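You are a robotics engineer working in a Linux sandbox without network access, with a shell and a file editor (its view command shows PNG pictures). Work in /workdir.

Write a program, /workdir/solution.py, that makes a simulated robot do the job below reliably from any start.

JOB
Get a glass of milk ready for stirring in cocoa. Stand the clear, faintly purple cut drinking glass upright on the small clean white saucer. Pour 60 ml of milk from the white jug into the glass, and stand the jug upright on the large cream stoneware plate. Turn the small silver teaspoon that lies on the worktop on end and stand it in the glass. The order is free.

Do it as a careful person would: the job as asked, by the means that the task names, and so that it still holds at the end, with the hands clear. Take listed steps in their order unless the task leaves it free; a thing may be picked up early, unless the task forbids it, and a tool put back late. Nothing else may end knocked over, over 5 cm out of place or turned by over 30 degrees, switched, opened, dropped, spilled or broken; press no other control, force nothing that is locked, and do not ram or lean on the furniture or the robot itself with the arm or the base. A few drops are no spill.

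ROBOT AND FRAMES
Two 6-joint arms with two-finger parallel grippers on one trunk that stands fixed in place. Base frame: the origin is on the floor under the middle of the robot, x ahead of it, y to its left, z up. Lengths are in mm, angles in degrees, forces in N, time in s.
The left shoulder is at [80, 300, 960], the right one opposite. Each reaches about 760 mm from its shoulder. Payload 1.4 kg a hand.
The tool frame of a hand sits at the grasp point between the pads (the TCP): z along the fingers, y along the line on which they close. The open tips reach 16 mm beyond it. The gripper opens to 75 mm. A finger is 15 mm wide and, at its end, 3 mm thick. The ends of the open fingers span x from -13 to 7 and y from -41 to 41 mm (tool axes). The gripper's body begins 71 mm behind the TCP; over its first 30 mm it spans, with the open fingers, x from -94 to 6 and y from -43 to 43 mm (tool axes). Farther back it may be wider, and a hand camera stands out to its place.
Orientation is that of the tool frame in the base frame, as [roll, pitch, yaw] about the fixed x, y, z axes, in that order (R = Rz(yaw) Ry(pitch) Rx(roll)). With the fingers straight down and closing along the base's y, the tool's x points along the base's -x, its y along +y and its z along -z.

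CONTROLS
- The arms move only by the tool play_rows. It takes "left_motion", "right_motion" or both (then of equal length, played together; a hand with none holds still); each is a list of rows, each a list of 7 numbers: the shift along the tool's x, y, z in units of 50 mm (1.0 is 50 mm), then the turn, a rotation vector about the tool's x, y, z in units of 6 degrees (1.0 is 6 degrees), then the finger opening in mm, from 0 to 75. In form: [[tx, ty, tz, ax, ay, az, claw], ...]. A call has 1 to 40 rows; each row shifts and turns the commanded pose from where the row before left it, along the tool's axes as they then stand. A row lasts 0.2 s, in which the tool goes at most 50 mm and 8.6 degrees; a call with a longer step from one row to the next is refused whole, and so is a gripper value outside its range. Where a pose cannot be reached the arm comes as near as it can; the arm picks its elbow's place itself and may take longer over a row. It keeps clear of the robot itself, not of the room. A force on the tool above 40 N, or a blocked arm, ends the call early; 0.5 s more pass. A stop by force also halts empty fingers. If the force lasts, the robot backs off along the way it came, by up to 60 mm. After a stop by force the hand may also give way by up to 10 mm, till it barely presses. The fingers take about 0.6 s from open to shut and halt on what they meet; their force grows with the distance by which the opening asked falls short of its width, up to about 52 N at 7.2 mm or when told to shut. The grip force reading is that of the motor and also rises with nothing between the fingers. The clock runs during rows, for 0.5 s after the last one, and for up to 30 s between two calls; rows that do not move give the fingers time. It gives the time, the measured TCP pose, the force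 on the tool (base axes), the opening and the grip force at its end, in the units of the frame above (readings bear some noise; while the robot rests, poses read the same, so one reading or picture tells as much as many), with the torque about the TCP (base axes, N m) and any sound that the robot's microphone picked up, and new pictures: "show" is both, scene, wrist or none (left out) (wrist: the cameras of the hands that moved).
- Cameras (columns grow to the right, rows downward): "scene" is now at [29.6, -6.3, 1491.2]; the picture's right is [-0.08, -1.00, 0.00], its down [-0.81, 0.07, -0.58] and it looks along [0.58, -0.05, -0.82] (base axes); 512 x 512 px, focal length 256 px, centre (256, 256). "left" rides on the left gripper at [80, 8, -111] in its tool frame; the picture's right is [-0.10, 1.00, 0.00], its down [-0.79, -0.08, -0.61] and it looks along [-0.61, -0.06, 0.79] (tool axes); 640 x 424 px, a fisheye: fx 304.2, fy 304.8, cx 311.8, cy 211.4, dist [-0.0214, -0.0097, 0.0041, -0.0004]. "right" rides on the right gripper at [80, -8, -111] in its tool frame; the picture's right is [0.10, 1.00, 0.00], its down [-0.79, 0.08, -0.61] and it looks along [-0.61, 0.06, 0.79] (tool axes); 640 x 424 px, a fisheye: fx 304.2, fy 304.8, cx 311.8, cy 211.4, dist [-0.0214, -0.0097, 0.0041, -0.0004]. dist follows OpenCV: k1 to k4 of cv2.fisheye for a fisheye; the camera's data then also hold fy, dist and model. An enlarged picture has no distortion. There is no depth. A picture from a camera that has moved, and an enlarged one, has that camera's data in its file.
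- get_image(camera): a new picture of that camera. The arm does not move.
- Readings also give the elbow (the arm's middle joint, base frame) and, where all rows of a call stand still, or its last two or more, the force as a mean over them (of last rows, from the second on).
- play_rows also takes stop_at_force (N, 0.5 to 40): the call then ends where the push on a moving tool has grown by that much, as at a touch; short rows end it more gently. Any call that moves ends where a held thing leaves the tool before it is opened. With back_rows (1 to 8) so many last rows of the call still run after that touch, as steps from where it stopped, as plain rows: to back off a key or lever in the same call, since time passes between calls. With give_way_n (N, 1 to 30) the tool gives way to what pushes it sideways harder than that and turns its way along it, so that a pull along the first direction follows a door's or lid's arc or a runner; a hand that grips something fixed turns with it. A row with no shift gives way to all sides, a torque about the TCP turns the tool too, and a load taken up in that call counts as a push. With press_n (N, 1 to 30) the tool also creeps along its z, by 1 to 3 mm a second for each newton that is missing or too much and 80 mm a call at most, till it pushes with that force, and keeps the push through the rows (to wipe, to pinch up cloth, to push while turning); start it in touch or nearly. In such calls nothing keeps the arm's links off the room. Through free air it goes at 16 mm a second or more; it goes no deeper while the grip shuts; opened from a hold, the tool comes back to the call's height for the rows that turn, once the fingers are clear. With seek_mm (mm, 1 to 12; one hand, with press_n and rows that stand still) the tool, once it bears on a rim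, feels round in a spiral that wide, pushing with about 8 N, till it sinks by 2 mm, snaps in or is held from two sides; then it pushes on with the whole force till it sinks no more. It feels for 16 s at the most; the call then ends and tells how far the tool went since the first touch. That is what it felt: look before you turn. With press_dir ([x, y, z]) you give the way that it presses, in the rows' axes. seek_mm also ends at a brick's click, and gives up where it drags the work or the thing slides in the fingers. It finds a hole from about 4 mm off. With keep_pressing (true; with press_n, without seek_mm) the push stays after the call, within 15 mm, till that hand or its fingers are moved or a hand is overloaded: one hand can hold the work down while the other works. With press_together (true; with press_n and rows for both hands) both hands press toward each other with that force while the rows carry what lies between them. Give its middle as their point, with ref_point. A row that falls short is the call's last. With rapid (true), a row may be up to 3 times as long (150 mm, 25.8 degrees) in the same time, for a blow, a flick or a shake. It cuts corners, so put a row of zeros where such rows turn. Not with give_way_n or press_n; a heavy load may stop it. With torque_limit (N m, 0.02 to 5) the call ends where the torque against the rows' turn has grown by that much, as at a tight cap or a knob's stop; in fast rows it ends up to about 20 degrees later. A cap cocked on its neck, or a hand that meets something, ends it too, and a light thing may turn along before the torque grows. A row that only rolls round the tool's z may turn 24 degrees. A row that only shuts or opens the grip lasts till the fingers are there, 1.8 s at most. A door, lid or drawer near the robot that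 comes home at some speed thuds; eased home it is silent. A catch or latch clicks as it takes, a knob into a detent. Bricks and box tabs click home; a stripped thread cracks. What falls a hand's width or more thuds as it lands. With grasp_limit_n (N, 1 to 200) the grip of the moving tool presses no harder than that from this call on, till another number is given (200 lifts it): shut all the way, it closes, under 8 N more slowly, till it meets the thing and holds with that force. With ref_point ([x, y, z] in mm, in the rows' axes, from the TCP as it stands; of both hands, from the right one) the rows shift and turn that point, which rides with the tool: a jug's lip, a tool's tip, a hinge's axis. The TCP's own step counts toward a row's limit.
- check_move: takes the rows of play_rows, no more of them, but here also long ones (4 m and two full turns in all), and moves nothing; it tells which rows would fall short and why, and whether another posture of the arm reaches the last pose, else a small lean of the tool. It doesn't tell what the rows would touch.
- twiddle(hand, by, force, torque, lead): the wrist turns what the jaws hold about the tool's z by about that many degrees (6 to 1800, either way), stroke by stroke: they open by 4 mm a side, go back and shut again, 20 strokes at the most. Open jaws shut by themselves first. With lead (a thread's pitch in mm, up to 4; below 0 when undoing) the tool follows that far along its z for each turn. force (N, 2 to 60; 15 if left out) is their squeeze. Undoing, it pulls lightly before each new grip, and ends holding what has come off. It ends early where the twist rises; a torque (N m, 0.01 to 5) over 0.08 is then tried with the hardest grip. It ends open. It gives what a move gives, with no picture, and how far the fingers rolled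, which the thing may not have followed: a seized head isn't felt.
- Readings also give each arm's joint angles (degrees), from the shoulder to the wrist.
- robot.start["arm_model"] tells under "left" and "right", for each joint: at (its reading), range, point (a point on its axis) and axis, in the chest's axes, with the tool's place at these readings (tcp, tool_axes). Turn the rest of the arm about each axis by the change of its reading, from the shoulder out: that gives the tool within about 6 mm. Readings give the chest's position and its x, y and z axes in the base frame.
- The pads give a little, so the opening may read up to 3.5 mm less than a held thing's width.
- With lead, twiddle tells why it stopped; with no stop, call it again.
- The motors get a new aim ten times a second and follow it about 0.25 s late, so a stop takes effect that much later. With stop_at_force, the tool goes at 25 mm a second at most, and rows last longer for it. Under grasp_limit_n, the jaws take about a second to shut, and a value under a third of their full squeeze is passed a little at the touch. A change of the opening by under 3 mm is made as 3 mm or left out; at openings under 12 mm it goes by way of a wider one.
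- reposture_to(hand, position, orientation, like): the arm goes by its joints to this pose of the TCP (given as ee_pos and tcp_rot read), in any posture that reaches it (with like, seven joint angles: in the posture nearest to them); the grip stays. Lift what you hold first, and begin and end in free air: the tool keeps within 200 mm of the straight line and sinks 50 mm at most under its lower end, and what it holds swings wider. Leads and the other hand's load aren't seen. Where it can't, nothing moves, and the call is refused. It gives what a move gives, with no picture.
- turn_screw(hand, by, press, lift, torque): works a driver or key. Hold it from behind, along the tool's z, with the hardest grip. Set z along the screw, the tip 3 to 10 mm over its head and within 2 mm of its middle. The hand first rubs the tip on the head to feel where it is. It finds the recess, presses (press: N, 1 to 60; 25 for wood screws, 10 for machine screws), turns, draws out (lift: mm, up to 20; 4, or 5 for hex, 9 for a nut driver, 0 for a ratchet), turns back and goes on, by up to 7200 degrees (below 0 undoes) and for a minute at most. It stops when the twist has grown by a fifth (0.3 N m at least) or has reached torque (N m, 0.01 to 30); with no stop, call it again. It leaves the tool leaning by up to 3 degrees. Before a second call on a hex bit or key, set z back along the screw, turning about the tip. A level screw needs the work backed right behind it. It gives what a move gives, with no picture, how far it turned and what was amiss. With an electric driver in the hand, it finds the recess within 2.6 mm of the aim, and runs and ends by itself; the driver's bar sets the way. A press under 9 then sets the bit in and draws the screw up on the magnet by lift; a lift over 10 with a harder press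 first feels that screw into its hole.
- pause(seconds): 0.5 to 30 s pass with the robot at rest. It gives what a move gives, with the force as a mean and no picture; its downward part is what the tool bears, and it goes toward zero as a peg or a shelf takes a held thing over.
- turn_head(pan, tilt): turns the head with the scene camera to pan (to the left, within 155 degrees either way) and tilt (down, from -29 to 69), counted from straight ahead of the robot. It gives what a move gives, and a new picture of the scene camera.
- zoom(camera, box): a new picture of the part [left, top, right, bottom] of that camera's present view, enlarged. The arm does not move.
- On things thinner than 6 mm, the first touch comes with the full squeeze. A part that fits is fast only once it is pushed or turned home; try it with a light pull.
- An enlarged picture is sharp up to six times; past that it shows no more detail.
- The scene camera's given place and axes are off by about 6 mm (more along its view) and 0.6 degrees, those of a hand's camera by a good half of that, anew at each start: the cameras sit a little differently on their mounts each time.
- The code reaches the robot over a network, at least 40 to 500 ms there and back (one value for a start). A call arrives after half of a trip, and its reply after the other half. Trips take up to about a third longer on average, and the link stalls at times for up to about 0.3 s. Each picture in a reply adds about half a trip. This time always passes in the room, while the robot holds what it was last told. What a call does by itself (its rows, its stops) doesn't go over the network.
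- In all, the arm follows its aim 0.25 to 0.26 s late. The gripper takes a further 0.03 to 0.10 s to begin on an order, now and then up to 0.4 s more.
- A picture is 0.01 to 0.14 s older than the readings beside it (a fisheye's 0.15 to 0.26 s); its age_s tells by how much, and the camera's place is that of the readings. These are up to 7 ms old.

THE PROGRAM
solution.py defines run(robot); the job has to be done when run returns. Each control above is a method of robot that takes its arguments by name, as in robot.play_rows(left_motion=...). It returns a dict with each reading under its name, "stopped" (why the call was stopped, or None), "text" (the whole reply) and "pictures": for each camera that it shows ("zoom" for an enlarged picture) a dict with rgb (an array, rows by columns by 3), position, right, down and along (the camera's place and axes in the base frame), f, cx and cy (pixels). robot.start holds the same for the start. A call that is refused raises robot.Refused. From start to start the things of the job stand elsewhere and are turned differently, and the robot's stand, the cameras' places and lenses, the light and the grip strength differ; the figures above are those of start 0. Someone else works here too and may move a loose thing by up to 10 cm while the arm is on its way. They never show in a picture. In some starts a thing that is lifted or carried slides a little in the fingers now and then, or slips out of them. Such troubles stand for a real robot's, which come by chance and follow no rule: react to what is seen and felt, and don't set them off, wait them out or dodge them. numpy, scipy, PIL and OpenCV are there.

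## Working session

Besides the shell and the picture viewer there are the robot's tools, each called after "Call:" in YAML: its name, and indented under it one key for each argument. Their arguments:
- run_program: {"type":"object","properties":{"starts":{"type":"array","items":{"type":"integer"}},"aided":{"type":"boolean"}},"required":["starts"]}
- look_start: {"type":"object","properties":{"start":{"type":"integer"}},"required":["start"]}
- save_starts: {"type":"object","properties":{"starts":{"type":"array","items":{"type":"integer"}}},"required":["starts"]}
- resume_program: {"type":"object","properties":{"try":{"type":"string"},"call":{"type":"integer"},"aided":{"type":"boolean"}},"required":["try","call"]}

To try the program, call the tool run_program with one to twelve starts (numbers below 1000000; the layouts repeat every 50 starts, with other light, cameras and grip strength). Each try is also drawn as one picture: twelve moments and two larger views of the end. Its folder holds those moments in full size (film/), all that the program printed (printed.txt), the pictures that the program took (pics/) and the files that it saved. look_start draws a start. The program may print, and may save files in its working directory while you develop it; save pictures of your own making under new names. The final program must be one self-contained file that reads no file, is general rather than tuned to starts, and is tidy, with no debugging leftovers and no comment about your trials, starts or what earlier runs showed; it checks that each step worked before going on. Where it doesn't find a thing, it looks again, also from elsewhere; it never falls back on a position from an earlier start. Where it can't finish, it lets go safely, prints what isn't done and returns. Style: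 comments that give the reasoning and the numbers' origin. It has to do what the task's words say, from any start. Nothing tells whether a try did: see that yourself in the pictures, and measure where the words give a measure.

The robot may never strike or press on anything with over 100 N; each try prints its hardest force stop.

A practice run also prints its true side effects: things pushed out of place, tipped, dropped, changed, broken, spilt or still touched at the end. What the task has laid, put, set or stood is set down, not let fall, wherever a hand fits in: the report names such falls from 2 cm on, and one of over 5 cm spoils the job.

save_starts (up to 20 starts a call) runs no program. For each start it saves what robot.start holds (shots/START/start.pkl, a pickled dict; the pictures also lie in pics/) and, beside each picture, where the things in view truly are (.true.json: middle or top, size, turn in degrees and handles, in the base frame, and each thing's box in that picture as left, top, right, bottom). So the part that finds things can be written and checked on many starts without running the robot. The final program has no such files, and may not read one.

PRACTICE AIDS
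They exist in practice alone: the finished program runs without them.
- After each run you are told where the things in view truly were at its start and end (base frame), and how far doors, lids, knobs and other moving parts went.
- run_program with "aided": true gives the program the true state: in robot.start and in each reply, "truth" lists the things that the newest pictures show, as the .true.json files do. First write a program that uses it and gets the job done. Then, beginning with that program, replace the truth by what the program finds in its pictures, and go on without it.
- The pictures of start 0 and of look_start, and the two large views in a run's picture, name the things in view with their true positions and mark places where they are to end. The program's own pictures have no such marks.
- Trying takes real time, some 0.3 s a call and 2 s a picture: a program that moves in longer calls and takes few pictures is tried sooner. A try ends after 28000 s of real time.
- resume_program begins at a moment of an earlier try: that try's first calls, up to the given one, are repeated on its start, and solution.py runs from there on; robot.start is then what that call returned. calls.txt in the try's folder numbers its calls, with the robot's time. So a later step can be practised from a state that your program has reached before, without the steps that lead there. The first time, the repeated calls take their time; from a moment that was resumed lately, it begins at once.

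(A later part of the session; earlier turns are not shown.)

```bash
cd /workdir; cat src/c_calibrate.py src/d_things.py
```

```text
# ------------------------------------------------------------------------------------------------
# Calibration
# ------------------------------------------------------------------------------------------------
# The joints' readings are off by degrees, which is 10 to 20 mm at the fingers, while the glass leaves
# the open fingers 4 mm a side. So both hands photograph the back of the worktop from many postures,
# and the joint offsets and camera mounts are sought under which all rays to a detail meet in a point.

def details(view, scale):
    """SIFT details of a view: their rays (camera frame) and descriptors.

    The view is first redrawn upright over azimuth and elevation, at scale pixels a radian, so that
    a detail looks alike however the camera is rolled.
    """
    def rays(columns, rows):
        azimuth, elevation = 1.7 - columns / scale, 0.6 - rows / scale
        return np.stack([np.cos(elevation) * np.cos(azimuth), np.cos(elevation) * np.sin(azimuth),
                         np.sin(elevation)], -1)

    pixels = view.pixels(view.eye + rays(*np.meshgrid(np.arange(3.4 * scale), np.arange(1.9 * scale))))
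    clear = cv2.erode(sample(view.clear, pixels), np.ones((13, 13), np.uint8))
    left, top, width, height = cv2.boundingRect(clear)
    part = np.s_[top:top + height, left:left + width]
    grey = cv2.remap(cv2.cvtColor(view.rgb, cv2.COLOR_RGB2GRAY), pixels[part].astype(np.float32), None,
                     cv2.INTER_CUBIC)
    sift = cv2.SIFT_create(2500, contrastThreshold=0.02)
    spots = {spot.pt: cv2.KeyPoint(*spot.pt, spot.size, 0, spot.response, spot.octave)
             for spot in sift.detect(grey, clear[part])}
    if len(spots) < 30:
        return np.zeros((0, 3)), np.zeros((0, 128), np.float32)
    spots, descriptors = sift.compute(grey, list(spots.values()))
    places = np.array([spot.pt for spot in spots]) + [left, top] - 0.25     # OpenCV's SIFT bias
    return (rays(*places.T) @ view.camera[:3, :3],
            np.sqrt(descriptors / descriptors.sum(1, keepdims=True)))


def pair_up(first, second):
    """Numbers of the details that two views share, checked against their epipolar geometry."""
    if min(len(first[0]), len(second[0])) == 0:
        return []
    likeness = first[1] @ second[1].T
    own, other = np.arange(len(likeness)), likeness.argmax(1)
    best, mutual = likeness[own, other], likeness.argmax(0)[other] == own
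    likeness[own, other] = 0
    distinct = mutual & (1 - best < 0.78 ** 2 * (1 - likeness.max(1)))      # Lowe's ratio test
    own, other = own[distinct], other[distinct]
    if len(own) < 20:
        return []
    a, b = first[0][own], second[0][other]
    _, fits = cv2.findEssentialMat(a[:, :2] / a[:, 2:], b[:, :2] / b[:, 2:], np.eye(3), cv2.RANSAC,
                                   0.99, 0.004, 100)
    if fits is None or fits.sum() < 16:
        return []
    return list(zip(own[fits.ravel() > 0], other[fits.ravel() > 0]))


def sightings(found):
    """For all details seen at least three times: the view's number, the detail's, and the ray."""
    parent = {}

    def root(node):
        while parent.setdefault(node, node) != node:
            node = parent[node]
        return node

    for i, j in itertools.combinations(range(len(found)), 2):
        for a, b in pair_up(found[i], found[j]):
            parent[root((j, b))] = root((i, a))
    tracks = {}
    for node in list(parent):
        tracks.setdefault(root(node), []).append(node)
    tracks = [track for track in tracks.values() if len({i for i, _ in track}) == len(track) >= 3]
    if len(tracks) < 100:
        raise Trouble("the cameras share too few details for a calibration")
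    seen = [(i, number, found[i][0][a]) for number, track in enumerate(tracks) for i, a in track]
    return tuple(np.array(column) for column in zip(*seen))


def adjust(cameras_for, spread, which, detail, rays):
    """Bundle adjustment of the unknowns of cameras_for, whose prior is 0 with this spread.

    Each camera may also deviate by the joints' play (0.12 degrees, 0.6 mm). Wrong matches lose
    their weight as the tolerance shrinks. Returns the unknowns and the share of rays that fit.
    """
    count, unknowns = len(cameras_for(0 * spread)), len(spread)
    prior = 1 / np.r_[spread, np.tile([0.12] * 3 + [0.6] * 3, count)] ** 2
    state = np.zeros(len(prior))
    points = None
    for sweep in range(36):
        model = cameras_for(state[:unknowns])
        if sweep % 6 == 0:
            nudged = [cameras_for(state[:unknowns] + 0.01 * step) for step in np.eye(unknowns)]
            slopes = [np.hstack([turn_vector(other[:, :3, :3] @ model[:, :3, :3].transpose(0, 2, 1)),
                                 other[:, :3, 3] - model[:, :3, 3]]).ravel() / 0.01 for other in nudged]
            slopes = np.hstack([np.transpose(slopes), np.eye(6 * count)])
        play = state[unknowns:].reshape(-1, 6)
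        eyes = (model[:, :3, 3] + play[:, 3:])[which]
        seen = np.einsum("nij,nj->ni", (turn(play[:, :3]) @ model[:, :3, :3])[which], rays)
        if points is None:                  # begin where the rays meet the worktop or a wall behind it
            depth = np.minimum((950 - eyes[:, 0]) / np.maximum(seen[:, 0], 0.3),
                               (TOP - eyes[:, 2]) / np.minimum(seen[:, 2], -0.01))
            points = np.zeros((detail.max() + 1, 3))
            np.add.at(points, detail, (eyes + seen * depth[:, None]) / np.bincount(detail)[detail, None])
        distance = np.linalg.norm(points[detail] - eyes, axis=1)
        toward = (points[detail] - eyes) / distance[:, None]
        miss = toward - seen
        tolerance = max(0.0015, 0.08 * 0.85 ** sweep)       # radians; half a pixel in the end
        weight = 1 / (tolerance ** 2 + (miss ** 2).sum(1))
        by_point = (np.eye(3) - toward[:, :, None] * toward[:, None]) / distance[:, None, None]
        by_camera = np.concatenate([np.radians(np.cross(np.eye(3), seen[:, None])), -by_point], 2)

        def summed(index, size, a, b):
            total = np.zeros((size, a.shape[2], b.shape[2]))
            np.add.at(total, index, weight[:, None, None] * a.transpose(0, 2, 1) @ b)
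            return total

        # Normal equations, with the points eliminated (Schur complement).
        many = len(points)
        point_inverse = np.linalg.inv(summed(detail, many, by_point, by_point) + np.eye(3) / 100 ** 2)
        point_pull = summed(detail, many, by_point, miss[..., None])
        link = summed(detail * count + which, many * count, by_camera, by_point).reshape(many, -1, 3)
        reduced = link @ point_inverse
        normal = -np.tensordot(reduced, link, ([0, 2], [0, 2]))
        for k, block in enumerate(summed(which, count, by_camera, by_camera)):
            normal[6 * k:6 * k + 6, 6 * k:6 * k + 6] += block
        pull = summed(which, count, by_camera, miss[..., None]).ravel() - (reduced @ point_pull).sum(0)[:, 0]
        step = -np.linalg.solve(slopes.T @ normal @ slopes + np.diag(prior), slopes.T @ pull + prior * state)
        state += step
        points -= (point_inverse @ (point_pull + ((slopes @ step) @ link)[..., None]))[..., 0]
    return state[:unknowns], float(np.mean(np.linalg.norm(miss, axis=1) < 0.004))


def calibrate(body, head_view, shots):
    """Fit both arms and the scene camera to the shots: (hand, reply, details of its picture)."""
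    def cameras_for(unknowns):
        for arm, own in zip(body.arms.values(), unknowns[6:].reshape(2, 17)):
            arm.offset, arm.mount = own[:6], pose(turn(own[6:9]), own[9:12])
            arm.bend = BEND + np.r_[0, 0, 0, own[12:14], 0]
            # With the fingers down in front of the shoulder, the read place is nearly right,
            # however far off the angles are. That ties the arms to the base frame.
            tool = pose(aim(0, 90), [420, arm.read_base[1], TOP])
            q = joints_for(arm.read_base, tool)
            arm.base = tool[:3, 3] - tool_at(np.zeros(3), q + arm.misreading(q))[:3, 3] + own[14:]
        body.head_error = pose(turn(unknowns[:3]), unknowns[3:6])
        return np.array([camera_pose(body.head_picture) @ body.head_error]
                        + [body.arms[hand].camera(reply, reply["pictures"][hand]) for hand, reply, _ in shots])

    # Spreads as the robot's description gives them. For an arm: joint offsets (the wrist is the
    # loose part), the camera's turn and shift, the wrist's bending, and the arm's place.
    arm_spread = [0.4, 0.3, 0.3, 3.0, 2.5, 3.0] + [0.3] * 3 + [3.0, 3.0, 4.0] + [0.1] * 2 + [1.5] * 3
    spread = np.array([0.6] * 3 + [6.0, 6.0, 10.0] + arm_spread * 2)
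    seen = sightings([details(head_view, 700)] + [found for _, _, found in shots])
    unknowns, share = adjust(cameras_for, spread, *seen)
    cameras_for(unknowns * (share >= 0.5))
    for arm in body.arms.values():
        arm.goal = arm.tool(body.reply)
    if share < 0.5:
        raise Trouble("the calibration does not fit the pictures")


# ------------------------------------------------------------------------------------------------
# The things and how they look
# ------------------------------------------------------------------------------------------------
# Shapes were measured in side views. A thing's place is the middle of its foot; the spoon's lies
# under its bowl. Yaw points to the jug's spout, and along the spoon toward its bowl.

GLASS_WALL = np.array([(31.5, 0), (36.3, 6), (36.7, 12), (37.3, 30), (36.3, 50), (35.3, 70), (34, 90),
                       (33, 100), (32.5, 110)])                                 # radius, height
GLASS_FLOOR, GLASS_HEIGHT = 8.0, 110.0
JUG_WALL = np.array([(27.5, 0), (31, 9), (34, 18), (36.8, 30), (37.4, 38), (36, 46), (33.3, 58), (30, 72),
                     (29, 85), (30.5, 100)])
JUG_LIP = np.array([37.0, 0.0, 100.0])
JUG_HANDLE = np.array([(-39, 0, 87.5), (-49, 0, 88.5), (-62.5, 0, 84), (-71, 0, 73.5), (-72.5, 0, 63),
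                       (-67.5, 0, 50.5), (-57, 0, 38), (-47.5, 0, 31)])             # the tube's middle
SPOON_EDGE = np.array([(-118, 3.5, 2), (-112, 5.3, 2), (-95, 5, 3.5), (-70, 4, 8), (-45, 2.8, 12.5),
                       (-27, 2.8, 13), (-21, 6, 11), (-15, 11.5, 10), (-5, 14.3, 9), (5, 13.7, 8.5),
                       (14, 10, 8), (19, 5.5, 7.5), (21, 0, 7.5)])              # along, across, height
SAUCER_RADIUS, SAUCER_RIM, SAUCER_FLOOR = 64.5, 19.0, 6.0
PLATE_RADIUS, PLATE_RIM, PLATE_FLOOR = 139.5, 23.0, 8.0


def ring(radius, height, count):
    angles = np.linspace(0, 2 * np.pi, count, endpoint=False)
    return np.stack([radius * np.cos(angles), radius * np.sin(angles), np.full(count, float(height))], 1)


def along_curve(corners, count):
    """Evenly spread points of a polygon line, with its directions there."""
    run = np.r_[0, np.cumsum(np.linalg.norm(np.diff(corners, axis=0), axis=1))]
    marks = np.linspace(0, run[-1], 2 * count + 1)
    points = np.stack([np.interp(marks, run, column) for column in corners.T], 1)
    return points[1::2], unit(points[2::2] - points[:-1:2])


def circle_edges(radius, height, count):
    points = ring(radius, height, count)
    return np.stack([points, unit(np.cross(UP, points))], 1)


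def wall_edges(wall, eye, count):
    """Where rays from the eye graze a turned wall, and the directions of that outline."""
    points, slopes = along_curve(wall, count)
    radius, height, flare = points[:, 0], points[:, 1], slopes[:, 0] / slopes[:, 1]
    cosine = (radius - flare * (height - eye[2])) / max(math.hypot(eye[0], eye[1]), 1.0)
    edges = []
    for side in (1, -1):
        angle = math.atan2(eye[1], eye[0]) + side * np.arccos(np.clip(cosine, -1, 1))
        place = np.stack([radius * np.cos(angle), radius * np.sin(angle), height], 1)
        normal = np.stack([np.cos(angle), np.sin(angle), -flare], 1)
        edges.append(np.stack([place, unit(np.cross(normal, place - eye))], 1)[np.abs(cosine) < 1])
    return np.concatenate(edges)


def unhidden(edges, wall, eye):
    """The edges that a turned solid does not hide from the eye."""
    points = edges[:, None, 0] + unit(eye - edges[:, None, 0]) * np.arange(4.0, 130, 6)[:, None]
    inside = np.hypot(points[..., 0], points[..., 1]) < np.interp(points[..., 2], wall[:, 1], wall[:, 0] - 1, 0, 0)
    return edges[~inside.any(1)]


def facing(wall, eye, heights, angles):
    """Points on the side of a turned wall that faces the eye."""
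    return np.array([level(azimuth_of(eye) + angle) * np.interp(height, wall[:, 1], wall[:, 0]) + UP * height
                     for height in heights for angle in angles])


# A look holds, in the thing's own frame and for an eye in that frame: its edges (point and
# direction), points where the picture is plain, points where it is busy, and further edges that show
# only at some yaws. Without 'turned', it holds only what looks alike at any yaw.

Look = collections.namedtuple("Look", "edges plain busy further", defaults=(np.zeros((0, 3)), np.zeros((0, 2, 3))))


def glass_look(eye, turned):
    edges = [wall_edges(GLASS_WALL, eye, 20), circle_edges(30.3, GLASS_HEIGHT - 1, 32),
             unhidden(circle_edges(32.3, 1, 32), GLASS_WALL + [0.5, 0], eye)]
    beside = facing(GLASS_WALL + [12, 0], eye, range(0, 46, 15), (-90, 90))
    before = facing(GLASS_WALL + [11, 0], eye, [0], range(-60, 61, 30))
    plain = np.concatenate([beside, before])
    # A low eye sees what stands far behind, not the worktop. Milk hides the cut pattern low down.
    return Look(np.concatenate(edges), plain[plain[:, 2] < 0.3 * eye[2] - 15],
                facing(GLASS_WALL, eye, range(45, 106, 10), range(-60, 61, 20)))


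def jug_look(eye, turned):
    rim = circle_edges(28.3, 99, 32)
    wall = np.concatenate([wall_edges(JUG_WALL, eye, 22), unhidden(circle_edges(28.5, 1, 24), JUG_WALL, eye)])
    plain = facing(JUG_WALL, eye, range(30, 80, 12), range(-50, 51, 20))
    if not turned:
        return Look(np.concatenate([wall, rim]), plain)
    middle, directions = along_curve(JUG_HANDLE, 16)
    across = 4.7 * unit(np.cross(directions, middle - eye))
    handle = np.concatenate([np.stack([middle + side * across, directions], 1) for side in (1, -1)])
    spout = [np.stack(along_curve(np.array([(23, 19.5 * side, 99), (31, 10 * side, 99.5), (37, 2 * side, 100)]), 4), 1)
             for side in (1, -1)]
    return Look(np.concatenate([wall, rim[rim[:, 0, 0] < 23], *spout]),
                plain[plain[:, 0] > -1.3 * np.abs(plain[:, 1])],        # not under the handle or its shadow
                further=unhidden(handle, JUG_WALL, eye))


def spoon_look(eye, turned):
    bowl = np.concatenate([ring(5, 7, 5), ring(11, 8, 9)])
    if not turned:
        return Look(circle_edges(16, 9, 24), ring(30, 0, 16), bowl)
    # The bowl counts double, as any straight edge passes for the handle.
    sides = [np.stack(along_curve(part * [1, side, 1], 21), 1)
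             for part in (SPOON_EDGE[:6], SPOON_EDGE[5:]) for side in (1, -1)]
    around = [(along, side * (14 if along < -35 else 26), 0) for along in range(-120, 30, 12) for side in (1, -1)]
    return Look(np.concatenate(sides), np.array(around + [(-130, 0, 0), (32, 0, 0)], float), bowl)


def saucer_look(eye, turned):
    return Look(circle_edges(SAUCER_RADIUS, SAUCER_RIM, 64), ring(47, 14, 24))


def plate_look(eye, turned):
    return Look(circle_edges(PLATE_RADIUS, PLATE_RIM, 96), ring(118, 19, 32))


LOOKS = {"glass": glass_look, "jug": jug_look, "spoon": spoon_look, "saucer": saucer_look,
         "plate": plate_look}


def edge_field(rgb, blur):
    """For each pixel: its edge's direction (as a doubled angle, so without sign) and edginess, 0 to 1.

    Slopes are taken of the logarithm, which leaves brightness and colour cast out. A slope of
    2.5 % a pixel, some three times the grain, counts half.
    """
    image = cv2.GaussianBlur(np.log(rgb.astype(np.float32) + 25), (0, 0), 0.7)
    dx, dy = (cv2.Sobel(image, -1, *order, scale=1 / 8) for order in ((1, 0), (0, 1)))
    tensor = np.stack([(dx * dx - dy * dy).mean(2), (2 * dx * dy).mean(2), (dx * dx + dy * dy).mean(2)], 2)
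    tensor = cv2.GaussianBlur(tensor, (0, 0), blur)
    return tensor / (tensor[..., 2:] + 0.025 ** 2)


def relative_colours(view):
    """The logarithm of each pixel's colour over the view's usual one, which is the worktop's."""
    colours = cv2.GaussianBlur(np.log(view.rgb.astype(np.float32) + 25), (0, 0), 1.5)
    return colours - np.median(colours[view.clear > 0][::7], axis=0)


def tint(colours):
    return np.linalg.norm(colours - colours.mean(-1, keepdims=True), axis=-1)


class Finder:
    """Finds a thing in a view by laying its outline on the picture's edges."""

    def __init__(self, view, name, around):
        self.view, self.look, self.has_yaw = view, LOOKS[name], name in ("jug", "spoon")
        scale = np.clip(view.focal[0] / np.linalg.norm(around - view.eye), 0.7, 2.5)      # pixels a mm
        clear = cv2.erode(view.clear, np.ones((5, 5), np.uint8)).astype(np.float32)[..., None]
        self.coarse, self.fine = (np.concatenate([edge_field(view.rgb, size) * clear, clear], 2)
                                  for size in (1.6 * scale, 0.5))
        self.fine[..., :2] = cv2.GaussianBlur(self.fine[..., :2].copy(), (0, 0), max(0.8, 0.8 * scale))

    def scores(self, field, frame, shifts, turned=True):
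        """How well the thing fits the picture, up to about 1, at the frame moved by each shift."""
        outline, plain, busy, further = self.look(apply(inverse(frame), self.view.eye), turned)
        edges = np.concatenate([outline, further])
        points = apply(frame, np.concatenate([edges[:, 0], plain, busy]))
        count = len(edges)
        way = self.view.pixels(apply(frame, edges[:, 0] + edges[:, 1])) - self.view.pixels(points[:count])
        length, way = np.linalg.norm(way, axis=1), unit(way)        # an edge counts as long as it shows
        wanted = -length[:, None] * np.stack([way[:, 0] ** 2 - way[:, 1] ** 2, 2 * way[:, 0] * way[:, 1]], 1)
        values = sample(field, self.view.pixels(points + shifts[:, None]))
        fit, flat, rough = np.split(values, [count, count + len(plain)], axis=1)
        # What is out of sight does not count against a place, as long as 60 % of the outline shows.
        # Further edges count by how much better they fit than chance, lest a yaw win by hiding them.
        main = np.arange(count) < len(outline)
        shown = np.maximum(fit[..., 3] @ (length * main), 0.6 * length @ main + 1e-9)
        score = ((fit[..., :2] * wanted).sum((1, 2)) - 0.2 * fit[..., 3] @ (length * ~main)) / shown
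        if len(busy):
            score *= np.minimum(rough[..., 2].sum(1) / np.maximum(rough[..., 3].sum(1), 0.6 * len(busy)) / 0.7, 1)
        return score - 0.75 * np.maximum(flat[..., 2].sum(1) / (flat[..., 3].sum(1) + 1e-3) - 0.15, 0)

    def candidates(self, low, high, height, count):
        """The likeliest places between two corners, on a 4 mm grid, whatever the yaw."""
        shifts = grid(22, 4)
        places, scores = [], []
        for x, y in itertools.product(*(np.arange(low[k] + 22, high[k] + 22, 48) for k in (0, 1))):
            places.append(shifts + [x, y, height])
            scores.append(self.scores(self.coarse, pose(np.eye(3), [x, y, height]), shifts, False))
        places, scores = np.concatenate(places), np.concatenate(scores)
        found = []
        for _ in range(count):
            found.append(places[scores.argmax()])
            scores[np.linalg.norm(places - found[-1], axis=1) < 14] = -9
        return found

    def refine(self, frame, yaws=(0,), normal=UP):
        """Score and frame of the best fit near a frame: turned by these yaws, shifted across the normal."""
        across = level(azimuth_of(normal) + 90)
        stages = [(self.coarse, 8, 2.0, yaws), (self.fine, 4, 1.0, np.arange(-6, 7, 2)),
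                  (self.fine, 1.5, 0.3, np.arange(-2, 2.1, 0.5))]
        for field, reach, step, yaws in stages:
            shifts = grid(reach, step) @ np.array([across, np.cross(across, normal), normal])
            frames = [frame @ pose(rz(yaw), 0) for yaw in (yaws if self.has_yaw else [0])]
            scores = np.array([self.scores(field, each, shifts) for each in frames])
            best = np.unravel_index(scores.argmax(), scores.shape)
            frame = moved(frames[best[0]], shifts[best[1]])
        return float(scores.max()), frame

    def doubt(self, frame, colours):
        """What speaks against a fit. The job's things are all but grey, and their plain parts all alike."""
        edges, plain, *_ = self.look(apply(inverse(frame), self.view.eye), True)
        pixels = [self.view.pixels(apply(frame, points)) for points in (edges[:, 0], plain)]
        outline, flat = (sample(colours, each)[sample(self.view.clear, each) > 0] for each in pixels)
        if not len(outline) or not len(flat):
            return 1.0
        unseen = 1 - min(len(outline) / len(edges), len(flat) / len(plain))
        return (2 * max(0.0, tint(outline).mean() - 0.12) + 0.3 * unseen
                + np.interp(flat.std(0).mean(), [0.12, 0.18], [0, 0.22]))

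    def search(self, low, high, height, count):
        """The fits at the likeliest places between two corners."""
        fits = [self.refine(pose(np.eye(3), place), range(0, 360, 6))
                for place in self.candidates(low, high, height, count)]
        colours = relative_colours(self.view)
        return [(score - self.doubt(frame, colours), frame) for score, frame in fits]


def grid(reach, step):
    marks = np.arange(-reach, reach + step / 2, step)
    return np.array([(x, y, 0.0) for x in marks for y in marks])
```

```bash
cd /workdir; cat src/e_room.py src/g_milk.py
```

```text
# ------------------------------------------------------------------------------------------------
# The room: what stands where, and what is in the way
# ------------------------------------------------------------------------------------------------
# Everything is enclosed in upright discs. For a thing, in its own frame: x, y, bottom, top, radius.

BULK = {"glass": [(0, 0, 0, GLASS_HEIGHT, 38)],
        "jug": [(0, 0, 0, 101, 38), (-50, 0, 25, 95, 13), (-67, 0, 38, 90, 11)],
        "spoon": [(0, 0, 0, 13, 21)] + [(x, 0, 0, 15, 11) for x in (-30, -50, -70, -90, -110)],
        "saucer": [(0, 0, 0, SAUCER_RIM, SAUCER_RADIUS)],
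        "plate": [(0, 0, 0, PLATE_RIM, PLATE_RADIUS)]}
SPOON_IN_GLASS = (0, 0, 100, 145, 48)       # its handle may lean over the rim at any side
DISHES = {"saucer": (SAUCER_RADIUS, SAUCER_FLOOR), "plate": (PLATE_RADIUS, PLATE_FLOOR)}
NEAR, FAR = np.array([250.0, -620.0]), np.array([830.0, 620.0])     # corners of the arms' range


def lattice(xs, ys, zs):
    return np.stack(np.meshgrid(xs, ys, zs, indexing="ij"), 3).astype(float)


def front_edge(view, behind):
    """The x of the worktop's front edge, which lies before the given x.

    It is the first line across the whole worktop, coming from the back: the sheen on the edge's
    rounding, some 12 mm in. The median across leaves the things out.
    """
    xs = np.arange(behind, NEAR[0], -1.0)
    pixels = view.pixels(lattice(xs, np.arange(-400, 500, 4), [TOP])[:, :, 0])
    grey = sample(np.log(view.rgb.astype(np.float32).mean(2) + 10), pixels)
    lines = np.nonzero(np.abs(np.median(grey[3:] - grey[:-3], axis=1)) > 0.045)[0]
    return (xs[lines[0]] if len(lines) else behind) - 12


def find_clutter(view, edge):
    """Discs (x, y, top, radius) around all that the view's clear part shows on the worktop.

    Bare worktop is of one hue, without sharp edges, and in one piece with its front strip. On any
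    other spot something may stand, as high as the line of sight stays off bare worktop.
    """
    points = lattice(np.arange(edge + 30, FAR[0], 12), np.arange(-756, 757, 12), TOP + np.arange(0, 140, 5))
    pixels = view.pixels(points)
    strip = pixels[:6, 35:-20, 0]
    colours = relative_colours(view)
    colours -= np.median(sample(colours, strip), axis=(0, 1))
    alike = (tint(colours) < 0.16) & (colours.mean(2) > -0.7)
    smooth = edge_field(view.rgb, 1.5)[..., 2] < 0.6
    pieces = cv2.connectedComponents(view.clear * (alike & smooth), connectivity=4)[1]
    votes = np.bincount(sample(pieces.astype(np.float32), np.round(strip)).astype(int).ravel())
    covered = view.clear * ~np.isin(pieces, np.nonzero(votes[1:] > 15)[0] + 1)
    covered = cv2.morphologyEx(covered, cv2.MORPH_OPEN, np.ones((7, 7), np.uint8))      # specks
    heights = 5.0 * np.cumprod(sample(covered, pixels), axis=2).sum(2)
    return np.insert(points[:, :, 0] + UP * heights[..., None], 3, 8, axis=2)[heights > 0]


def mouth_changed(before, after, glass):
    """Whether two views from one place differ over the glass. A spoon changes 150 square mm and more."""
    pixels = after.pixels(glass + lattice(range(-60, 51), range(-50, 51), [GLASS_HEIGHT + 10]))
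    change = sample(relative_colours(after) - relative_colours(before), pixels).mean(3)
    return int(np.sum(np.abs(change - np.median(change)) > 0.1)) > 40


class Room:
    def __init__(self):
        self.things = {}                    # name: frame; the spoon only while it lies about
        self.spoon_in_glass = False
        self.edge = NEAR[0]
        self.clutter = np.zeros((0, 4))

    def place(self, name):
        return self.things[name][:3, 3]

    @contextlib.contextmanager
    def supposing(self, name, frame):
        """For planning ahead: as if a thing stood in this frame."""
        stands, self.things[name] = self.things[name], frame
        yield
        self.things[name] = stands

    def support(self, place):
        """The height at which a glass, jug or spoon stands at this place."""
        for dish, (radius, floor) in DISHES.items():
            if dish in self.things and apart(place, self.place(dish)) < radius - 15:
                return TOP + floor
        return TOP

    def bulk(self, name):
        return np.array(BULK[name] + [SPOON_IN_GLASS] * (name == "glass" and self.spoon_in_glass), float)

    def hide(self, view, name):
        """Leave a thing out of a view."""
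        for x, y, bottom, top, radius in self.bulk(name):
            rings = np.concatenate([ring(radius + 6, height, 16) for height in (bottom - 3, top + 3)])
            view.hide(apply(self.things[name], rings + [x, y, 0]))

    def obstacles(self, *without):
        """Discs (x, y, top, radius) around everything; the worktop is one with a huge radius."""
        discs = [self.clutter] * ("clutter" not in without)
        discs += [[(self.edge + 1e6, 0, TOP, 1e6)]] * ("worktop" not in without)
        for name, frame in self.things.items():
            if name not in without:
                bulk = self.bulk(name)
                discs.append(np.column_stack([apply(frame, bulk[:, [0, 1, 3]]), bulk[:, 4]]))
        return np.concatenate(discs)

    def set_clutter(self, discs):
        """Its heights are upper bounds, which are plainly too high right beside a known thing."""
        known = self.obstacles("clutter", "worktop")
        self.clutter = discs[(cdist(discs[:, :2], known[:, :2]) - known[:, 3]).min(1) > 24]


def needed_lift(discs, obstacles, margin):
    """How far moving discs (pose, disc; x, y, bottom, radius) have to rise to clear the obstacles.

    The margin, one number or one for each pose, is kept both beside and above them.
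    """
    margin = np.broadcast_to(np.reshape(margin, (-1, 1)), discs.shape[:2]).ravel()
    flat = discs.reshape(-1, 4)
    reach = obstacles[:, 3:] + flat[:, 3].max() + margin.max()
    near = obstacles[((obstacles[:, :2] + reach > flat[:, :2].min(0))
                      & (obstacles[:, :2] - reach < flat[:, :2].max(0))).all(1)
                     & (obstacles[:, 2] + margin.max() > flat[:, 2].min())]
    beside = cdist(flat[:, :2], near[:, :2]) - near[:, 3] < (flat[:, 3] + margin)[:, None]
    tops = np.where(beside, near[:, 2], -np.inf).max(1, initial=-np.inf)
    return np.maximum(tops + margin - flat[:, 2], 0).reshape(discs.shape[:2]).max(1)


def discs_at(frames, parts):
    """The discs of parts (x, y, z, radius, depth of its bottom below z) that ride in these frames."""
    frames = np.asarray(frames)
    places = parts[:, :3] @ frames[:, :3, :3].transpose(0, 2, 1) + frames[:, None, :3, 3]
    return np.concatenate([places - UP * parts[:, 4:], np.broadcast_to(parts[:, 3:4], (*places.shape[:2], 1))], 2)


def hand_parts(opening):
    """Balls that enclose the fingers with their fins, the gripper's body, its camera and the wrist."""
    balls = [(80, 0, -111, 24), (40, 0, -120, 22), (-44, 0, -135, 42), (-44, 0, -190, 40)]
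    for side in (1, -1):
        balls += [(x, side * (opening / 2 + out), z, radius) for x, out, z, radius
                  in ((-2, 2, 10, 7), (-3, 5, -9, 10), (-5, 10, -31, 15), (-6, 12, -55, 18),
                      (-20, 3, -22, 10), (-35, 5, -45, 14), (-60, 4, -62, 12))]
        balls += [(x, side * 22, -93, 27) for x in (-18, -70)]
    return np.array([(*ball, ball[3]) for ball in balls], float)


def arm_balls(arm, tools, opening):
    """Balls (x, y, z, radius) around the hand and the forearm at each of these poses."""
    parts, balls = hand_parts(opening), []
    for tool in tools:
        joints = chain(arm.base, joints_for(arm.base, tool))[0]
        balls += [np.column_stack([apply(tool, parts[:, :3]), parts[:, 3]]),
                  np.insert(np.linspace(joints[2], joints[3], 6), 3, 42, axis=1)]
    return np.concatenate(balls)


# ------------------------------------------------------------------------------------------------
# Measuring the milk
# ------------------------------------------------------------------------------------------------
# Seen from the side, milk is an even light band that begins at the glass's floor; above it, the cut
# pattern makes the wall busy. Both ends are read from one picture, so the camera's pitch drops out.

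MILK = 60.0                                 # ml
ML_PER_MM = 3.7                             # the glass is 68.6 mm wide inside
ML_PER_DEGREE = 4.5                         # the most that the jug gives for a degree of tilt
RIPPLES = 2.0                               # ml that it reads more right after a pour than at rest
BLURRED_ENDS = 0.7                          # mm that the band seems shorter than it is
WALL_HEIGHTS = np.arange(-4, 45, 0.1)


def unrolled_wall(view, glass):
    """The picture of the glass's near wall by height (rows) and angle (columns)."""
    toward = azimuth_of(view.eye - glass)
    ways = np.array([level(toward + angle) for angle in np.arange(-50, 50.1, 0.5)])
    points = glass + 35 * ways + UP * WALL_HEIGHTS[:, None, None]
    return sample(view.rgb.astype(np.float32), view.pixels(points))


def read_milk(wall):
    """The millilitres that an unrolled wall shows; under about 25 it shows none."""
    light = cv2.GaussianBlur(np.log(wall.mean(2) + 10), (0, 0), 3, sigmaY=1.5)
    slope = np.percentile(np.abs(np.gradient(light, WALL_HEIGHTS, axis=0)), 70, axis=1)
    busy = slope > 0.04                     # a mm; ten times what the grain gives
    inside = GLASS_FLOOR + 6                # above the floor even if the heights are 4 mm off
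    bottom = WALL_HEIGHTS[busy & (WALL_HEIGHTS < inside)].max(initial=0)
    top = WALL_HEIGHTS[busy & (WALL_HEIGHTS > inside)].min(initial=WALL_HEIGHTS[-1])
    if bottom < GLASS_FLOOR - 5 or busy[WALL_HEIGHTS > 32].mean() < 0.35:
        raise Trouble("the glass is not where the milk goes")
    return ML_PER_MM * (top - bottom + BLURRED_ENDS) if top - bottom > 4 else 0.0
```

```bash
cd /workdir; cat src/f_plan.py
```

```text
# ------------------------------------------------------------------------------------------------
# Planning
# ------------------------------------------------------------------------------------------------
# A grip is the tool's pose in the thing's frame. Choices come as (cost, choice); a cost of 1 is
# about one mild drawback. The fingers slope down, so that the camera under them clears the worktop.

def backed(tool, distance):
    return moved(tool, -distance * tool[:3, 2])


def with_fingertips(grips):
    """The flat grips also 7 mm shorter, for what stands at the very end of the arm's reach."""
    return grips + [(cost + 2, backed(grip, 7)) for cost, grip in grips if grip[2, 2] > -0.4]


# The glass is taken 20 mm under its rim, where it is narrowest and hangs steady.
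GLASS_GRIPS = with_fingertips([(abs(pitch - 35) / 12, pose(aim(azimuth, pitch), [0, 0, 90]))
                               for pitch in (35, 27, 43, 20, 50, 12) for azimuth in range(0, 360, 12)])


def jug_grip(azimuth, pitch):
    """The jug is taken by its neck: its thin handle would pivot between the fingers."""
    return pose(aim(azimuth, pitch), [0, 0, 87])


# From behind, the fingers pass over the handle or, the flatter they are, on both sides of it.
JUG_GRIPS = with_fingertips([(abs(pitch - 38) / 12 + (azimuth > 90) / 2, jug_grip(azimuth, pitch))
                             for pitch, spread in ((38, 44), (46, 44), (29, 33), (20, 22), (12, 22))
                             for azimuth in (*range(-spread, spread + 1, 11), *range(128, 233, 13))])
# For pouring, the fingers pass just over the handle and reach down to the shoulder. Each then bears
# on both shoulder and rim, 35 mm apart, so the tipped jug cannot swing between the pads.
POURING_GRIP = pose(aim(-38, 40), [0, 0, 74])
SKEW = -15.0        # the jug tips a little to the side of its spout, which suits the wrist's range


def spoon_grip(along, azimuth, tilt, lean):
    """A pinch from above whose fingertips, 16 mm beyond the TCP, just rest on the worktop."""
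    rotation = rx(lean) @ aim(azimuth, 90 + tilt)
    return pose(rotation, [along, 0, 0] - (18 + 0.1 * abs(tilt)) * rotation[:, 2])


# Pinched 20 to 30 mm from its end, the spoon reaches the glass's floor with the fingers above the rim.
# There it lies so low that both fingertips have to be on the worktop: they may tilt along it, not lean.
STANDING_GRIPS = [(tilt / 20, spoon_grip(-98 + 0.4 * tilt, 180, tilt, 0)) for tilt in (0, 12, 22, 32)]
SHIFTING_GRIPS = [(abs(tilt) / 15 + abs(lean) / 10, spoon_grip(-50, azimuth, tilt, lean))
                  for azimuth in (0, 180) for tilt in (0, 15, -15, 30, -30, 42, -42)
                  for lean in (0, 12, -12, 24, -24)]

Handling = collections.namedtuple("Handling", "approach opening squeeze widths weight balance")
# The length of the straight approach, the opening for it, the grip's force, the widths that it may
# then read, the weight at the start (N), and where that acts in the thing's frame.
HANDLING = {"glass": Handling(110, OPEN, 30, (62, 73), 2.5, (0, 0, 45)),
            "jug": Handling(110, OPEN, 200, (53, 69), 3.5, (0, 0, 40)),
            "spoon": Handling(50, 32, 200, (2, 14), 0.2, (-35, 0, 7))}
SPOON_ABOVE = 122.0         # its tip then hangs 20 mm over the rim
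MOST_TILT = 95.0            # the jug is then all but empty

Move = collections.namedtuple("Move", "cost hand name grip target")
Pouring = collections.namedtuple("Pouring", "cost azimuth watch")


def stops_before(name, grip):
    """Where the hand stops to look on its way to a grip. The spoon shows whole from over its middle."""
    stop = backed(grip, HANDLING[name].approach)
    if name == "spoon":
        return [moved(stop, [-50 - apply(grip, [0, 0, 18])[0], 0, 0])]
    return [stop, backed(grip, 65)]


def any_yaw(place, cost=0.0):
    return [(cost, pose(rz(yaw), place)) for yaw in range(0, 360, 12)]


def cheapest(choices):
    choices = [choice for choice in choices if choice and choice[0] < math.inf]
    return min(choices, key=lambda choice: choice[0], default=None)


def tipped_jug(glass, azimuth, tilt):
    """The jug's frame when it is tipped toward azimuth over the glass at this place.

    The lip comes to 10 mm before the glass's middle while the jug tips to 40 degrees, when even a
    well filled one does not run yet. Its height keeps the belly and the lower finger 10 mm off the rim.
    """
    lip = (glass - np.interp(tilt, [0, 40], [80, 10]) * level(azimuth)
           + np.interp(tilt, [0, 25, 40, 55, 75], [125, 155, 155, 140, 130]) * UP)
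    rotation = rz(azimuth) @ ry(tilt) @ rz(SKEW)
    return pose(rotation, lip - rotation @ JUG_LIP)


class Planner:
    """Chooses hands, grips, places and ways. It moves nothing."""

    def __init__(self, arms, room):
        self.arms, self.room = arms, room
        self.failed = []                    # tool poses of grips that came to nothing

    def reach_cost(self, hand, poses, needed=3):
        """Nothing while all joints stay 20 degrees inside their ranges; endless under the needed leeway.

        Under 10 degrees there is little room left to correct the hand's place and to bear a load.
        """
        least = 20.0
        for tool in poses:
            least = min(least, self.arms[hand].leeway(tool))
            if least < needed:
                return math.inf
        return np.interp(least, [-5, 3, 6, 10, 20], [24, 6, 3, 0.8, 0])

    def stance_cost(self, hand, poses, opening, obstacles):
        """The same, and dearer with anything within 25 mm of the hand; endless within 7."""
        cost = self.reach_cost(hand, poses)
        if cost == math.inf:
            return cost
        discs = discs_at(poses, hand_parts(opening))
        for margin, extra in ((25, 0), (15, 1), (7, 3)):
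            if not needed_lift(discs, obstacles, margin).any():
                return cost + extra
        return math.inf

    def grip_cost(self, hand, name, frame, grip, obstacles):
        if self.arms[hand].leeway(frame @ grip) < 3:
            return math.inf
        poses = frame @ np.array([grip, backed(grip, HANDLING[name].approach), *stops_before(name, grip)[-1:]])
        return self.stance_cost(hand, poses, HANDLING[name].opening, obstacles)

    def failures(self, tool):
        """The cost of trying a grip like those that came to nothing."""
        return 1.5 * sum(max(gap(tool, other)) < 20 for other in self.failed)

    def picks(self, name, grips, hands):
        """The grips that can be taken now: cost, hand and grip, the best first."""
        frame, obstacles = self.room.things[name], self.room.obstacles(name, "worktop")
        picks = [(cost + self.grip_cost(hand, name, frame, grip, obstacles) + self.failures(frame @ grip), hand, grip)
                 for hand in hands for cost, grip in grips]
        return sorted((pick for pick in picks if pick[0] < math.inf), key=lambda pick: pick[0])

    def free_way(self, hand, end, held=None):
        """The way of an empty hand, or one with these held parts, and how deep it cuts into things.

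        All joints turn evenly; where something is in between, the shoulder first swings the arm up.
        """
        arm = self.arms[hand]
        parts = hand_parts(arm.opening) if held is None else np.concatenate([hand_parts(arm.opening), held])
        obstacles = self.room.obstacles(*["spoon"] * (held is not None))
        ways = []
        for swings in ((0, 0), (0, 10), (10, 0), (12, 12), (0, 25), (25, 0), (25, 25), (45, 45)):
            stops = [tool_at(arm.base, joints_for(arm.base, tool) - [0, swing, 0, 0, 0, 0])
                     for tool, swing in zip((arm.goal, end), swings)]
            stops = [arm.goal, *(stop for stop, swing in zip(stops, swings) if swing), end]
            way = [tool for a, b in zip(stops, stops[1:]) for tool in arm.by_joints(a, b)]
            # The ends lie near things on purpose, so the margin grows from there on to 25 mm.
            places = np.array(way)[:, :3, 3]
            from_ends = cdist(places, [arm.goal[:3, 3], end[:3, 3]]).min(1)
            depth = needed_lift(discs_at(way, parts), obstacles, np.minimum(0.25 * from_ends, 25)).max()
            ways.append((depth, way))
            if depth == 0:
                break
        return cheapest(ways)

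    def carry_way(self, move, needed=3, slid=0.0):
        """Cost and tool poses for carrying a thing upright to just above its target, or None.

        It passes 14 mm over whatever is beneath, so that little harm is done should it slip, and
        round high things rather than over them. It may have slid so many mm down the fingers.
        """
        _, hand, name, grip, end = move
        start, bulk = self.room.things[name], self.room.bulk(name)
        parts = np.column_stack([bulk[:, [0, 1, 2, 4]], np.full(len(bulk), slid + 10.0 * (name == "spoon"))])
        fingers = hand_parts(HANDLING[name].widths[1])
        obstacles = self.room.obstacles(name)
        shift, angle = gap(start, end)
        ways = []
        for detour in (0, 50, -50, 100, -100, 160, -160):
            length = math.hypot(shift, 2.3 * detour)
            frames = np.array([start, *straight(start, end, 16 * max(shift, 1) / max(length, 1), 4)])
            bow = detour * np.sin(np.linspace(0, np.pi, len(frames)))
            frames[:, :3, 3] += bow[:, None] * np.cross(UP, level(azimuth_of(end[:3, 3] - start[:3, 3])))
            if frames[:, 0, 3].min() < min(start[0, 3], end[0, 3], self.room.edge + 50) - 1:
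                continue
            discs = np.concatenate([discs_at(frames, parts), discs_at(frames @ grip, fingers)], 1)
            lift = needed_lift(discs, obstacles, 14)
            lift = (lift - 12 * np.abs(np.subtract.outer(*[range(len(lift))] * 2))).max(1)      # ramps
            way = [moved(frame, UP * rise) @ grip for frame, rise in zip(frames, lift)]
            close_calls = np.maximum(needed_lift(discs, obstacles, 28) - lift, 0).mean()
            ways.append((self.reach_cost(hand, way, needed) + length / 300 + angle / 180 + lift.mean() / 20
                         + lift.max() / 40 + close_calls / 30, way))
        return cheapest(ways)

    def move(self, name, grips, targets, hands=tuple(SIDE)):
        """The best way to take a thing by one of these grips to one of these frames, or None."""
        return self.onward(name, self.picks(name, grips, hands), targets)

    def onward(self, name, picks, targets):
        """The best way to carry a thing, once it is held by one of these picks, or None."""
        obstacles = self.room.obstacles(name, "worktop")
        moves = [Move(cost + extra + self.grip_cost(hand, name, target, grip, obstacles), hand, name, grip, target)
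                 for cost, hand, grip in picks for extra, target in targets]
        carried = []
        for move in sorted(moves, key=lambda move: move.cost)[:150]:
            if move.cost == math.inf or len(carried) == 10:
                break
            way = self.carry_way(move)
            if way:
                carried.append(move._replace(cost=move.cost + way[0]))
        return cheapest(carried)

    def spot_cost(self, name, frame, roomy):
        """For setting a thing down on the worktop: endless within 20 mm of another, nothing if roomy."""
        bulk = self.room.bulk(name)
        places, others = apply(frame, bulk[:, :3]), self.room.obstacles(name, "worktop")
        space = (cdist(places[:, :2], others[:, :2]) - others[:, 3] - bulk[:, 4:]).min()
        if space < 20 or (places[:, 0] - bulk[:, 4]).min() < self.room.edge + 20:
            return math.inf
        return 2 * max(0.0, 1 - space / roomy) ** 2

    def resting_place(self, move):
        """A move of the held thing to the nearest free spot; the given one, back, is worth 15 cm more."""
        here, obstacles = self.room.things[move.name], self.room.obstacles(move.name, "worktop")
        moves = [move._replace(cost=apart(here[:3, 3], move.target[:3, 3]) / 100 - 1.5)]
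        for shift in grid(120, 20):
            target = pose(rz(azimuth_of(here[:3, 0])), [*(here[:2, 3] + shift[:2]), TOP])
            moves.append(move._replace(target=target, cost=np.linalg.norm(shift) / 100
                                       + self.spot_cost(move.name, target, 40)
                                       + self.grip_cost(move.hand, move.name, target, move.grip, obstacles) / 4))
        return cheapest(moves)

    def saucer_places(self):
        return any_yaw(self.room.place("saucer") + UP * SAUCER_FLOOR)

    def plate_places(self):
        """The plate's middle, and places on its flat that lie nearer to the arm."""
        middle = self.room.place("plate") + UP * PLATE_FLOOR
        inward = level(azimuth_of(self.arms["right"].base - middle))
        return [target for off in (0, 25, 50) for target in any_yaw(middle + off * inward, off / 15)]

    def jug_spots(self):
        """Places on the worktop from which the jug can be taken once the glass stands ready for pouring."""
        with self.room.supposing("jug", self.room.things["plate"]):
            ready = self.pouring_spots()[:1]
        places = lattice(self.room.edge + np.arange(70, 280, 35), range(-350, 81, 35), [TOP]).reshape(-1, 3)
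        spots = []
        for glass, place in itertools.product(ready, places):
            free = [(self.spot_cost("jug", frame, 50) + (place[1] - self.room.place("plate")[1]) / 100, frame)
                    for _, frame in any_yaw(place)]
            with self.room.supposing("glass", glass):
                free = [(cost + self.spot_cost("jug", frame, 70), frame) for cost, frame in free if cost < math.inf]
                free = [spot for spot in free if spot[0] < math.inf]
                if any(self.pouring_grip_cost(frame) < 2 for _, frame in free):
                    spots += free
        return spots

    def pouring_grip_cost(self, frame):
        return (self.grip_cost("right", "jug", frame, POURING_GRIP, self.room.obstacles("jug", "worktop"))
                + self.failures(frame @ POURING_GRIP))

    def turn_jug(self, places):
        """A move that leaves the jug at one of these places, turned as well for the pouring grip as can be."""
        def misfit(frame):
            azimuth = azimuth_of((frame @ POURING_GRIP)[:3, 2])
            turned = abs(wrap(azimuth - azimuth_of(frame[:3, 3] - self.arms["right"].base) - 10))
            return turned / 20 + min(self.pouring_grip_cost(frame), 6)

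        targets = [(cost / 2 + misfit(frame), frame) for cost, frame in places
                   if max(gap(frame, self.room.things["jug"])) > 20]
        return self.move("jug", JUG_GRIPS, targets, ["right"]) or self.move("jug", JUG_GRIPS, targets, ["left"])

    def pouring(self, glass):
        """How the right hand pours into a glass at this place while the left one watches, or None."""
        obstacles = self.room.obstacles("jug", "glass", "worktop")
        radial = azimuth_of(glass - self.arms["right"].base)
        choices = []
        for azimuth in radial + np.arange(60, 121, 10):
            tools = [tipped_jug(glass, azimuth, tilt) @ POURING_GRIP for tilt in (MOST_TILT, 0, 40, 65)]
            choices.append((self.stance_cost("right", tools, 64, obstacles), azimuth, tools))
        tipping = cheapest(choices)
        taking = self.room.things["jug"] @ POURING_GRIP
        watching = tipping and self.watch(glass, arm_balls(self.arms["right"], [taking, *tipping[2]], 64))
        return watching and Pouring(tipping[0] + watching[0], tipping[1], watching[1])

    def watch(self, glass, other_arm):
        """Cost and pose for the left camera to look at the milk's level, edge-on from its own height.

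        The robot halts an arm that comes within about 20 mm of the other one; twice that is kept.
        """
        obstacles, low_ones = self.room.obstacles("glass"), self.room.obstacles("glass", "worktop")
        choices = []
        for azimuth, distance in itertools.product(range(-85, -14, 10), range(235, 341, 35)):
            eye = glass + UP * 21 - distance * level(azimuth)
            sight = np.array([[(*(glass - run * level(azimuth))[:2], glass[2] + 3, 30)
                               for run in range(40, distance, 25)]])
            tool = pose(aim(azimuth, 22), eye - aim(azimuth, 22) @ [80, 8, -111])
            balls = arm_balls(self.arms["left"], [tool], OPEN)
            space = (cdist(balls[:, :3], other_arm[:, :3]) - balls[:, 3:] - other_arm[:, 3]).min()
            if space > 40 and not needed_lift(sight, low_ones, 0).any():
                choices.append((self.stance_cost("left", [tool], OPEN, obstacles) + max(0, 60 - space) / 10
                                + (distance - 235) / 70 + abs(azimuth + 45) / 60, tool))
        return cheapest(choices)

    def pour(self):
        """The pouring, and the move that brings the jug to its beginning; or None."""
        glass = self.room.place("glass")
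        pouring = self.pouring_grip_cost(self.room.things["jug"]) < math.inf and self.pouring(glass)
        move = pouring and Move(0, "right", "jug", POURING_GRIP, tipped_jug(glass, pouring.azimuth, 0))
        return (pouring, move) if move and self.carry_way(move) else None

    def pouring_spots(self):
        """Frames on the worktop's front in which the glass stands free and can be poured into, the best first."""
        spots = []
        for place in lattice(self.room.edge + np.arange(62, 230, 22), range(-220, 250, 22), [TOP]).reshape(-1, 3):
            cost = self.spot_cost("glass", pose(np.eye(3), place), 90)
            pouring = cost < math.inf and self.pouring(place)
            if pouring:
                spots.append((cost + pouring.cost + place[0] / -400, pose(np.eye(3), place)))
        return [frame for _, frame in sorted(spots, key=lambda spot: spot[0])]

    def glass_for_pouring(self):
        """A move of the glass to one of these spots, or None."""
        for frame in self.pouring_spots()[:20]:
            with self.room.supposing("glass", frame):
                works = self.pour()
            if move := works and self.move("glass", GLASS_GRIPS, any_yaw(frame[:3, 3])):
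                return move
        return None

    def spoon_parts(self, grip):
        """Balls around the held spoon, in the tool frame."""
        bulk = self.room.bulk("spoon")
        return np.column_stack([apply(inverse(grip), bulk[:, :3] + 7 * UP), bulk[:, 4], bulk[:, 4]])

    def spoon_to_glass(self, picks):
        """A move that hangs the spoon in the glass, with its tip 3 mm over the floor, or None.

        Hung at a slant, it lets tilted fingers reach farther.
        """
        obstacles = self.room.obstacles("spoon", "glass")
        middle = self.room.place("glass") + UP * (GLASS_FLOOR + 3 + 62)
        moves = []
        for (cost, hand, grip), yaw, slant in itertools.product(picks, range(0, 360, 10), (0, 10)):
            rotation = rz(yaw) @ ry(90 - slant)
            target = pose(rotation, middle - rotation @ [SPOON_EDGE[-1, 0] - 62, 0, 7])
            tool = target @ grip
            poses = [moved(tool, UP * SPOON_ABOVE), tool, moved(backed(tool, 75), UP * 20)]
            aside = abs(wrap(azimuth_of(tool[:3, 2]) - azimuth_of(middle - self.arms[hand].base)))
            if aside < 80 and tool[2, 2] < 0.05:
                moves.append(Move(cost + self.stance_cost(hand, poses, 32, obstacles) + aside / 60 + slant / 8,
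                                  hand, "spoon", grip, target))
        return cheapest(moves)

    def spoon_spots(self, hand):
        """Places near the front where the spoon lies right for this hand to stand it in the glass."""
        obstacles = self.room.obstacles("spoon", "worktop")
        moves = [self.spoon_to_glass([(cost, hand, grip)]) for cost, grip in STANDING_GRIPS]
        spots = []
        for end in lattice(self.room.edge + np.arange(40, 171, 20), range(-250, 451, 50), [TOP]).reshape(-1, 3):
            for yaw in range(0, 360, 10):
                frame = pose(rz(yaw), end + 98 * level(yaw))
                pinch = min([move.cost + self.grip_cost(hand, "spoon", frame, move.grip, obstacles)
                             for move in moves if move], default=math.inf)
                if pinch < math.inf:
                    brink = max(0.0, self.room.edge + 70 - min(end[0], frame[0, 3]))
                    spots.append((pinch + self.spot_cost("spoon", frame, 100) + brink / 25
                                  + apart(end, self.room.place("spoon")) / 300, frame))
        return sorted((spot for spot in spots if spot[0] < math.inf), key=lambda spot: spot[0])[:300]

    def shift_spoon(self, spots):
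        """A move of the spoon to one of these spots; where the wrist cannot turn so far, part of the way."""
        half_way = [(cost + 8, frame @ pose(rz(angle), [-49, 0, 0] + 49 * level(angle)))
                    for cost, frame in spots[:20] for angle in (-90, -60, 60, 90)]
        half_way = [(cost + self.spot_cost("spoon", frame, 100), frame) for cost, frame in half_way]
        return self.move("spoon", SHIFTING_GRIPS, [spot for spot in spots + half_way
                                                   if max(gap(spot[1], self.room.things["spoon"])) > 20])

    def spoon_aside(self):
        """A move that takes the spoon out of the space for pouring, to the left; None if it is there."""
        middles = lattice(self.room.edge + np.arange(60, 170, 30), range(300, 501, 50), [TOP]).reshape(-1, 3)
        frames = [pose(rz(yaw), middle + 49 * level(yaw)) for middle in middles for yaw in range(0, 360, 20)]
        if apply(self.room.things["spoon"], [-49, 0, 0])[1] > 270:
            return None
        return self.move("spoon", SHIFTING_GRIPS, [(self.spot_cost("spoon", frame, 100), frame) for frame in frames])
```

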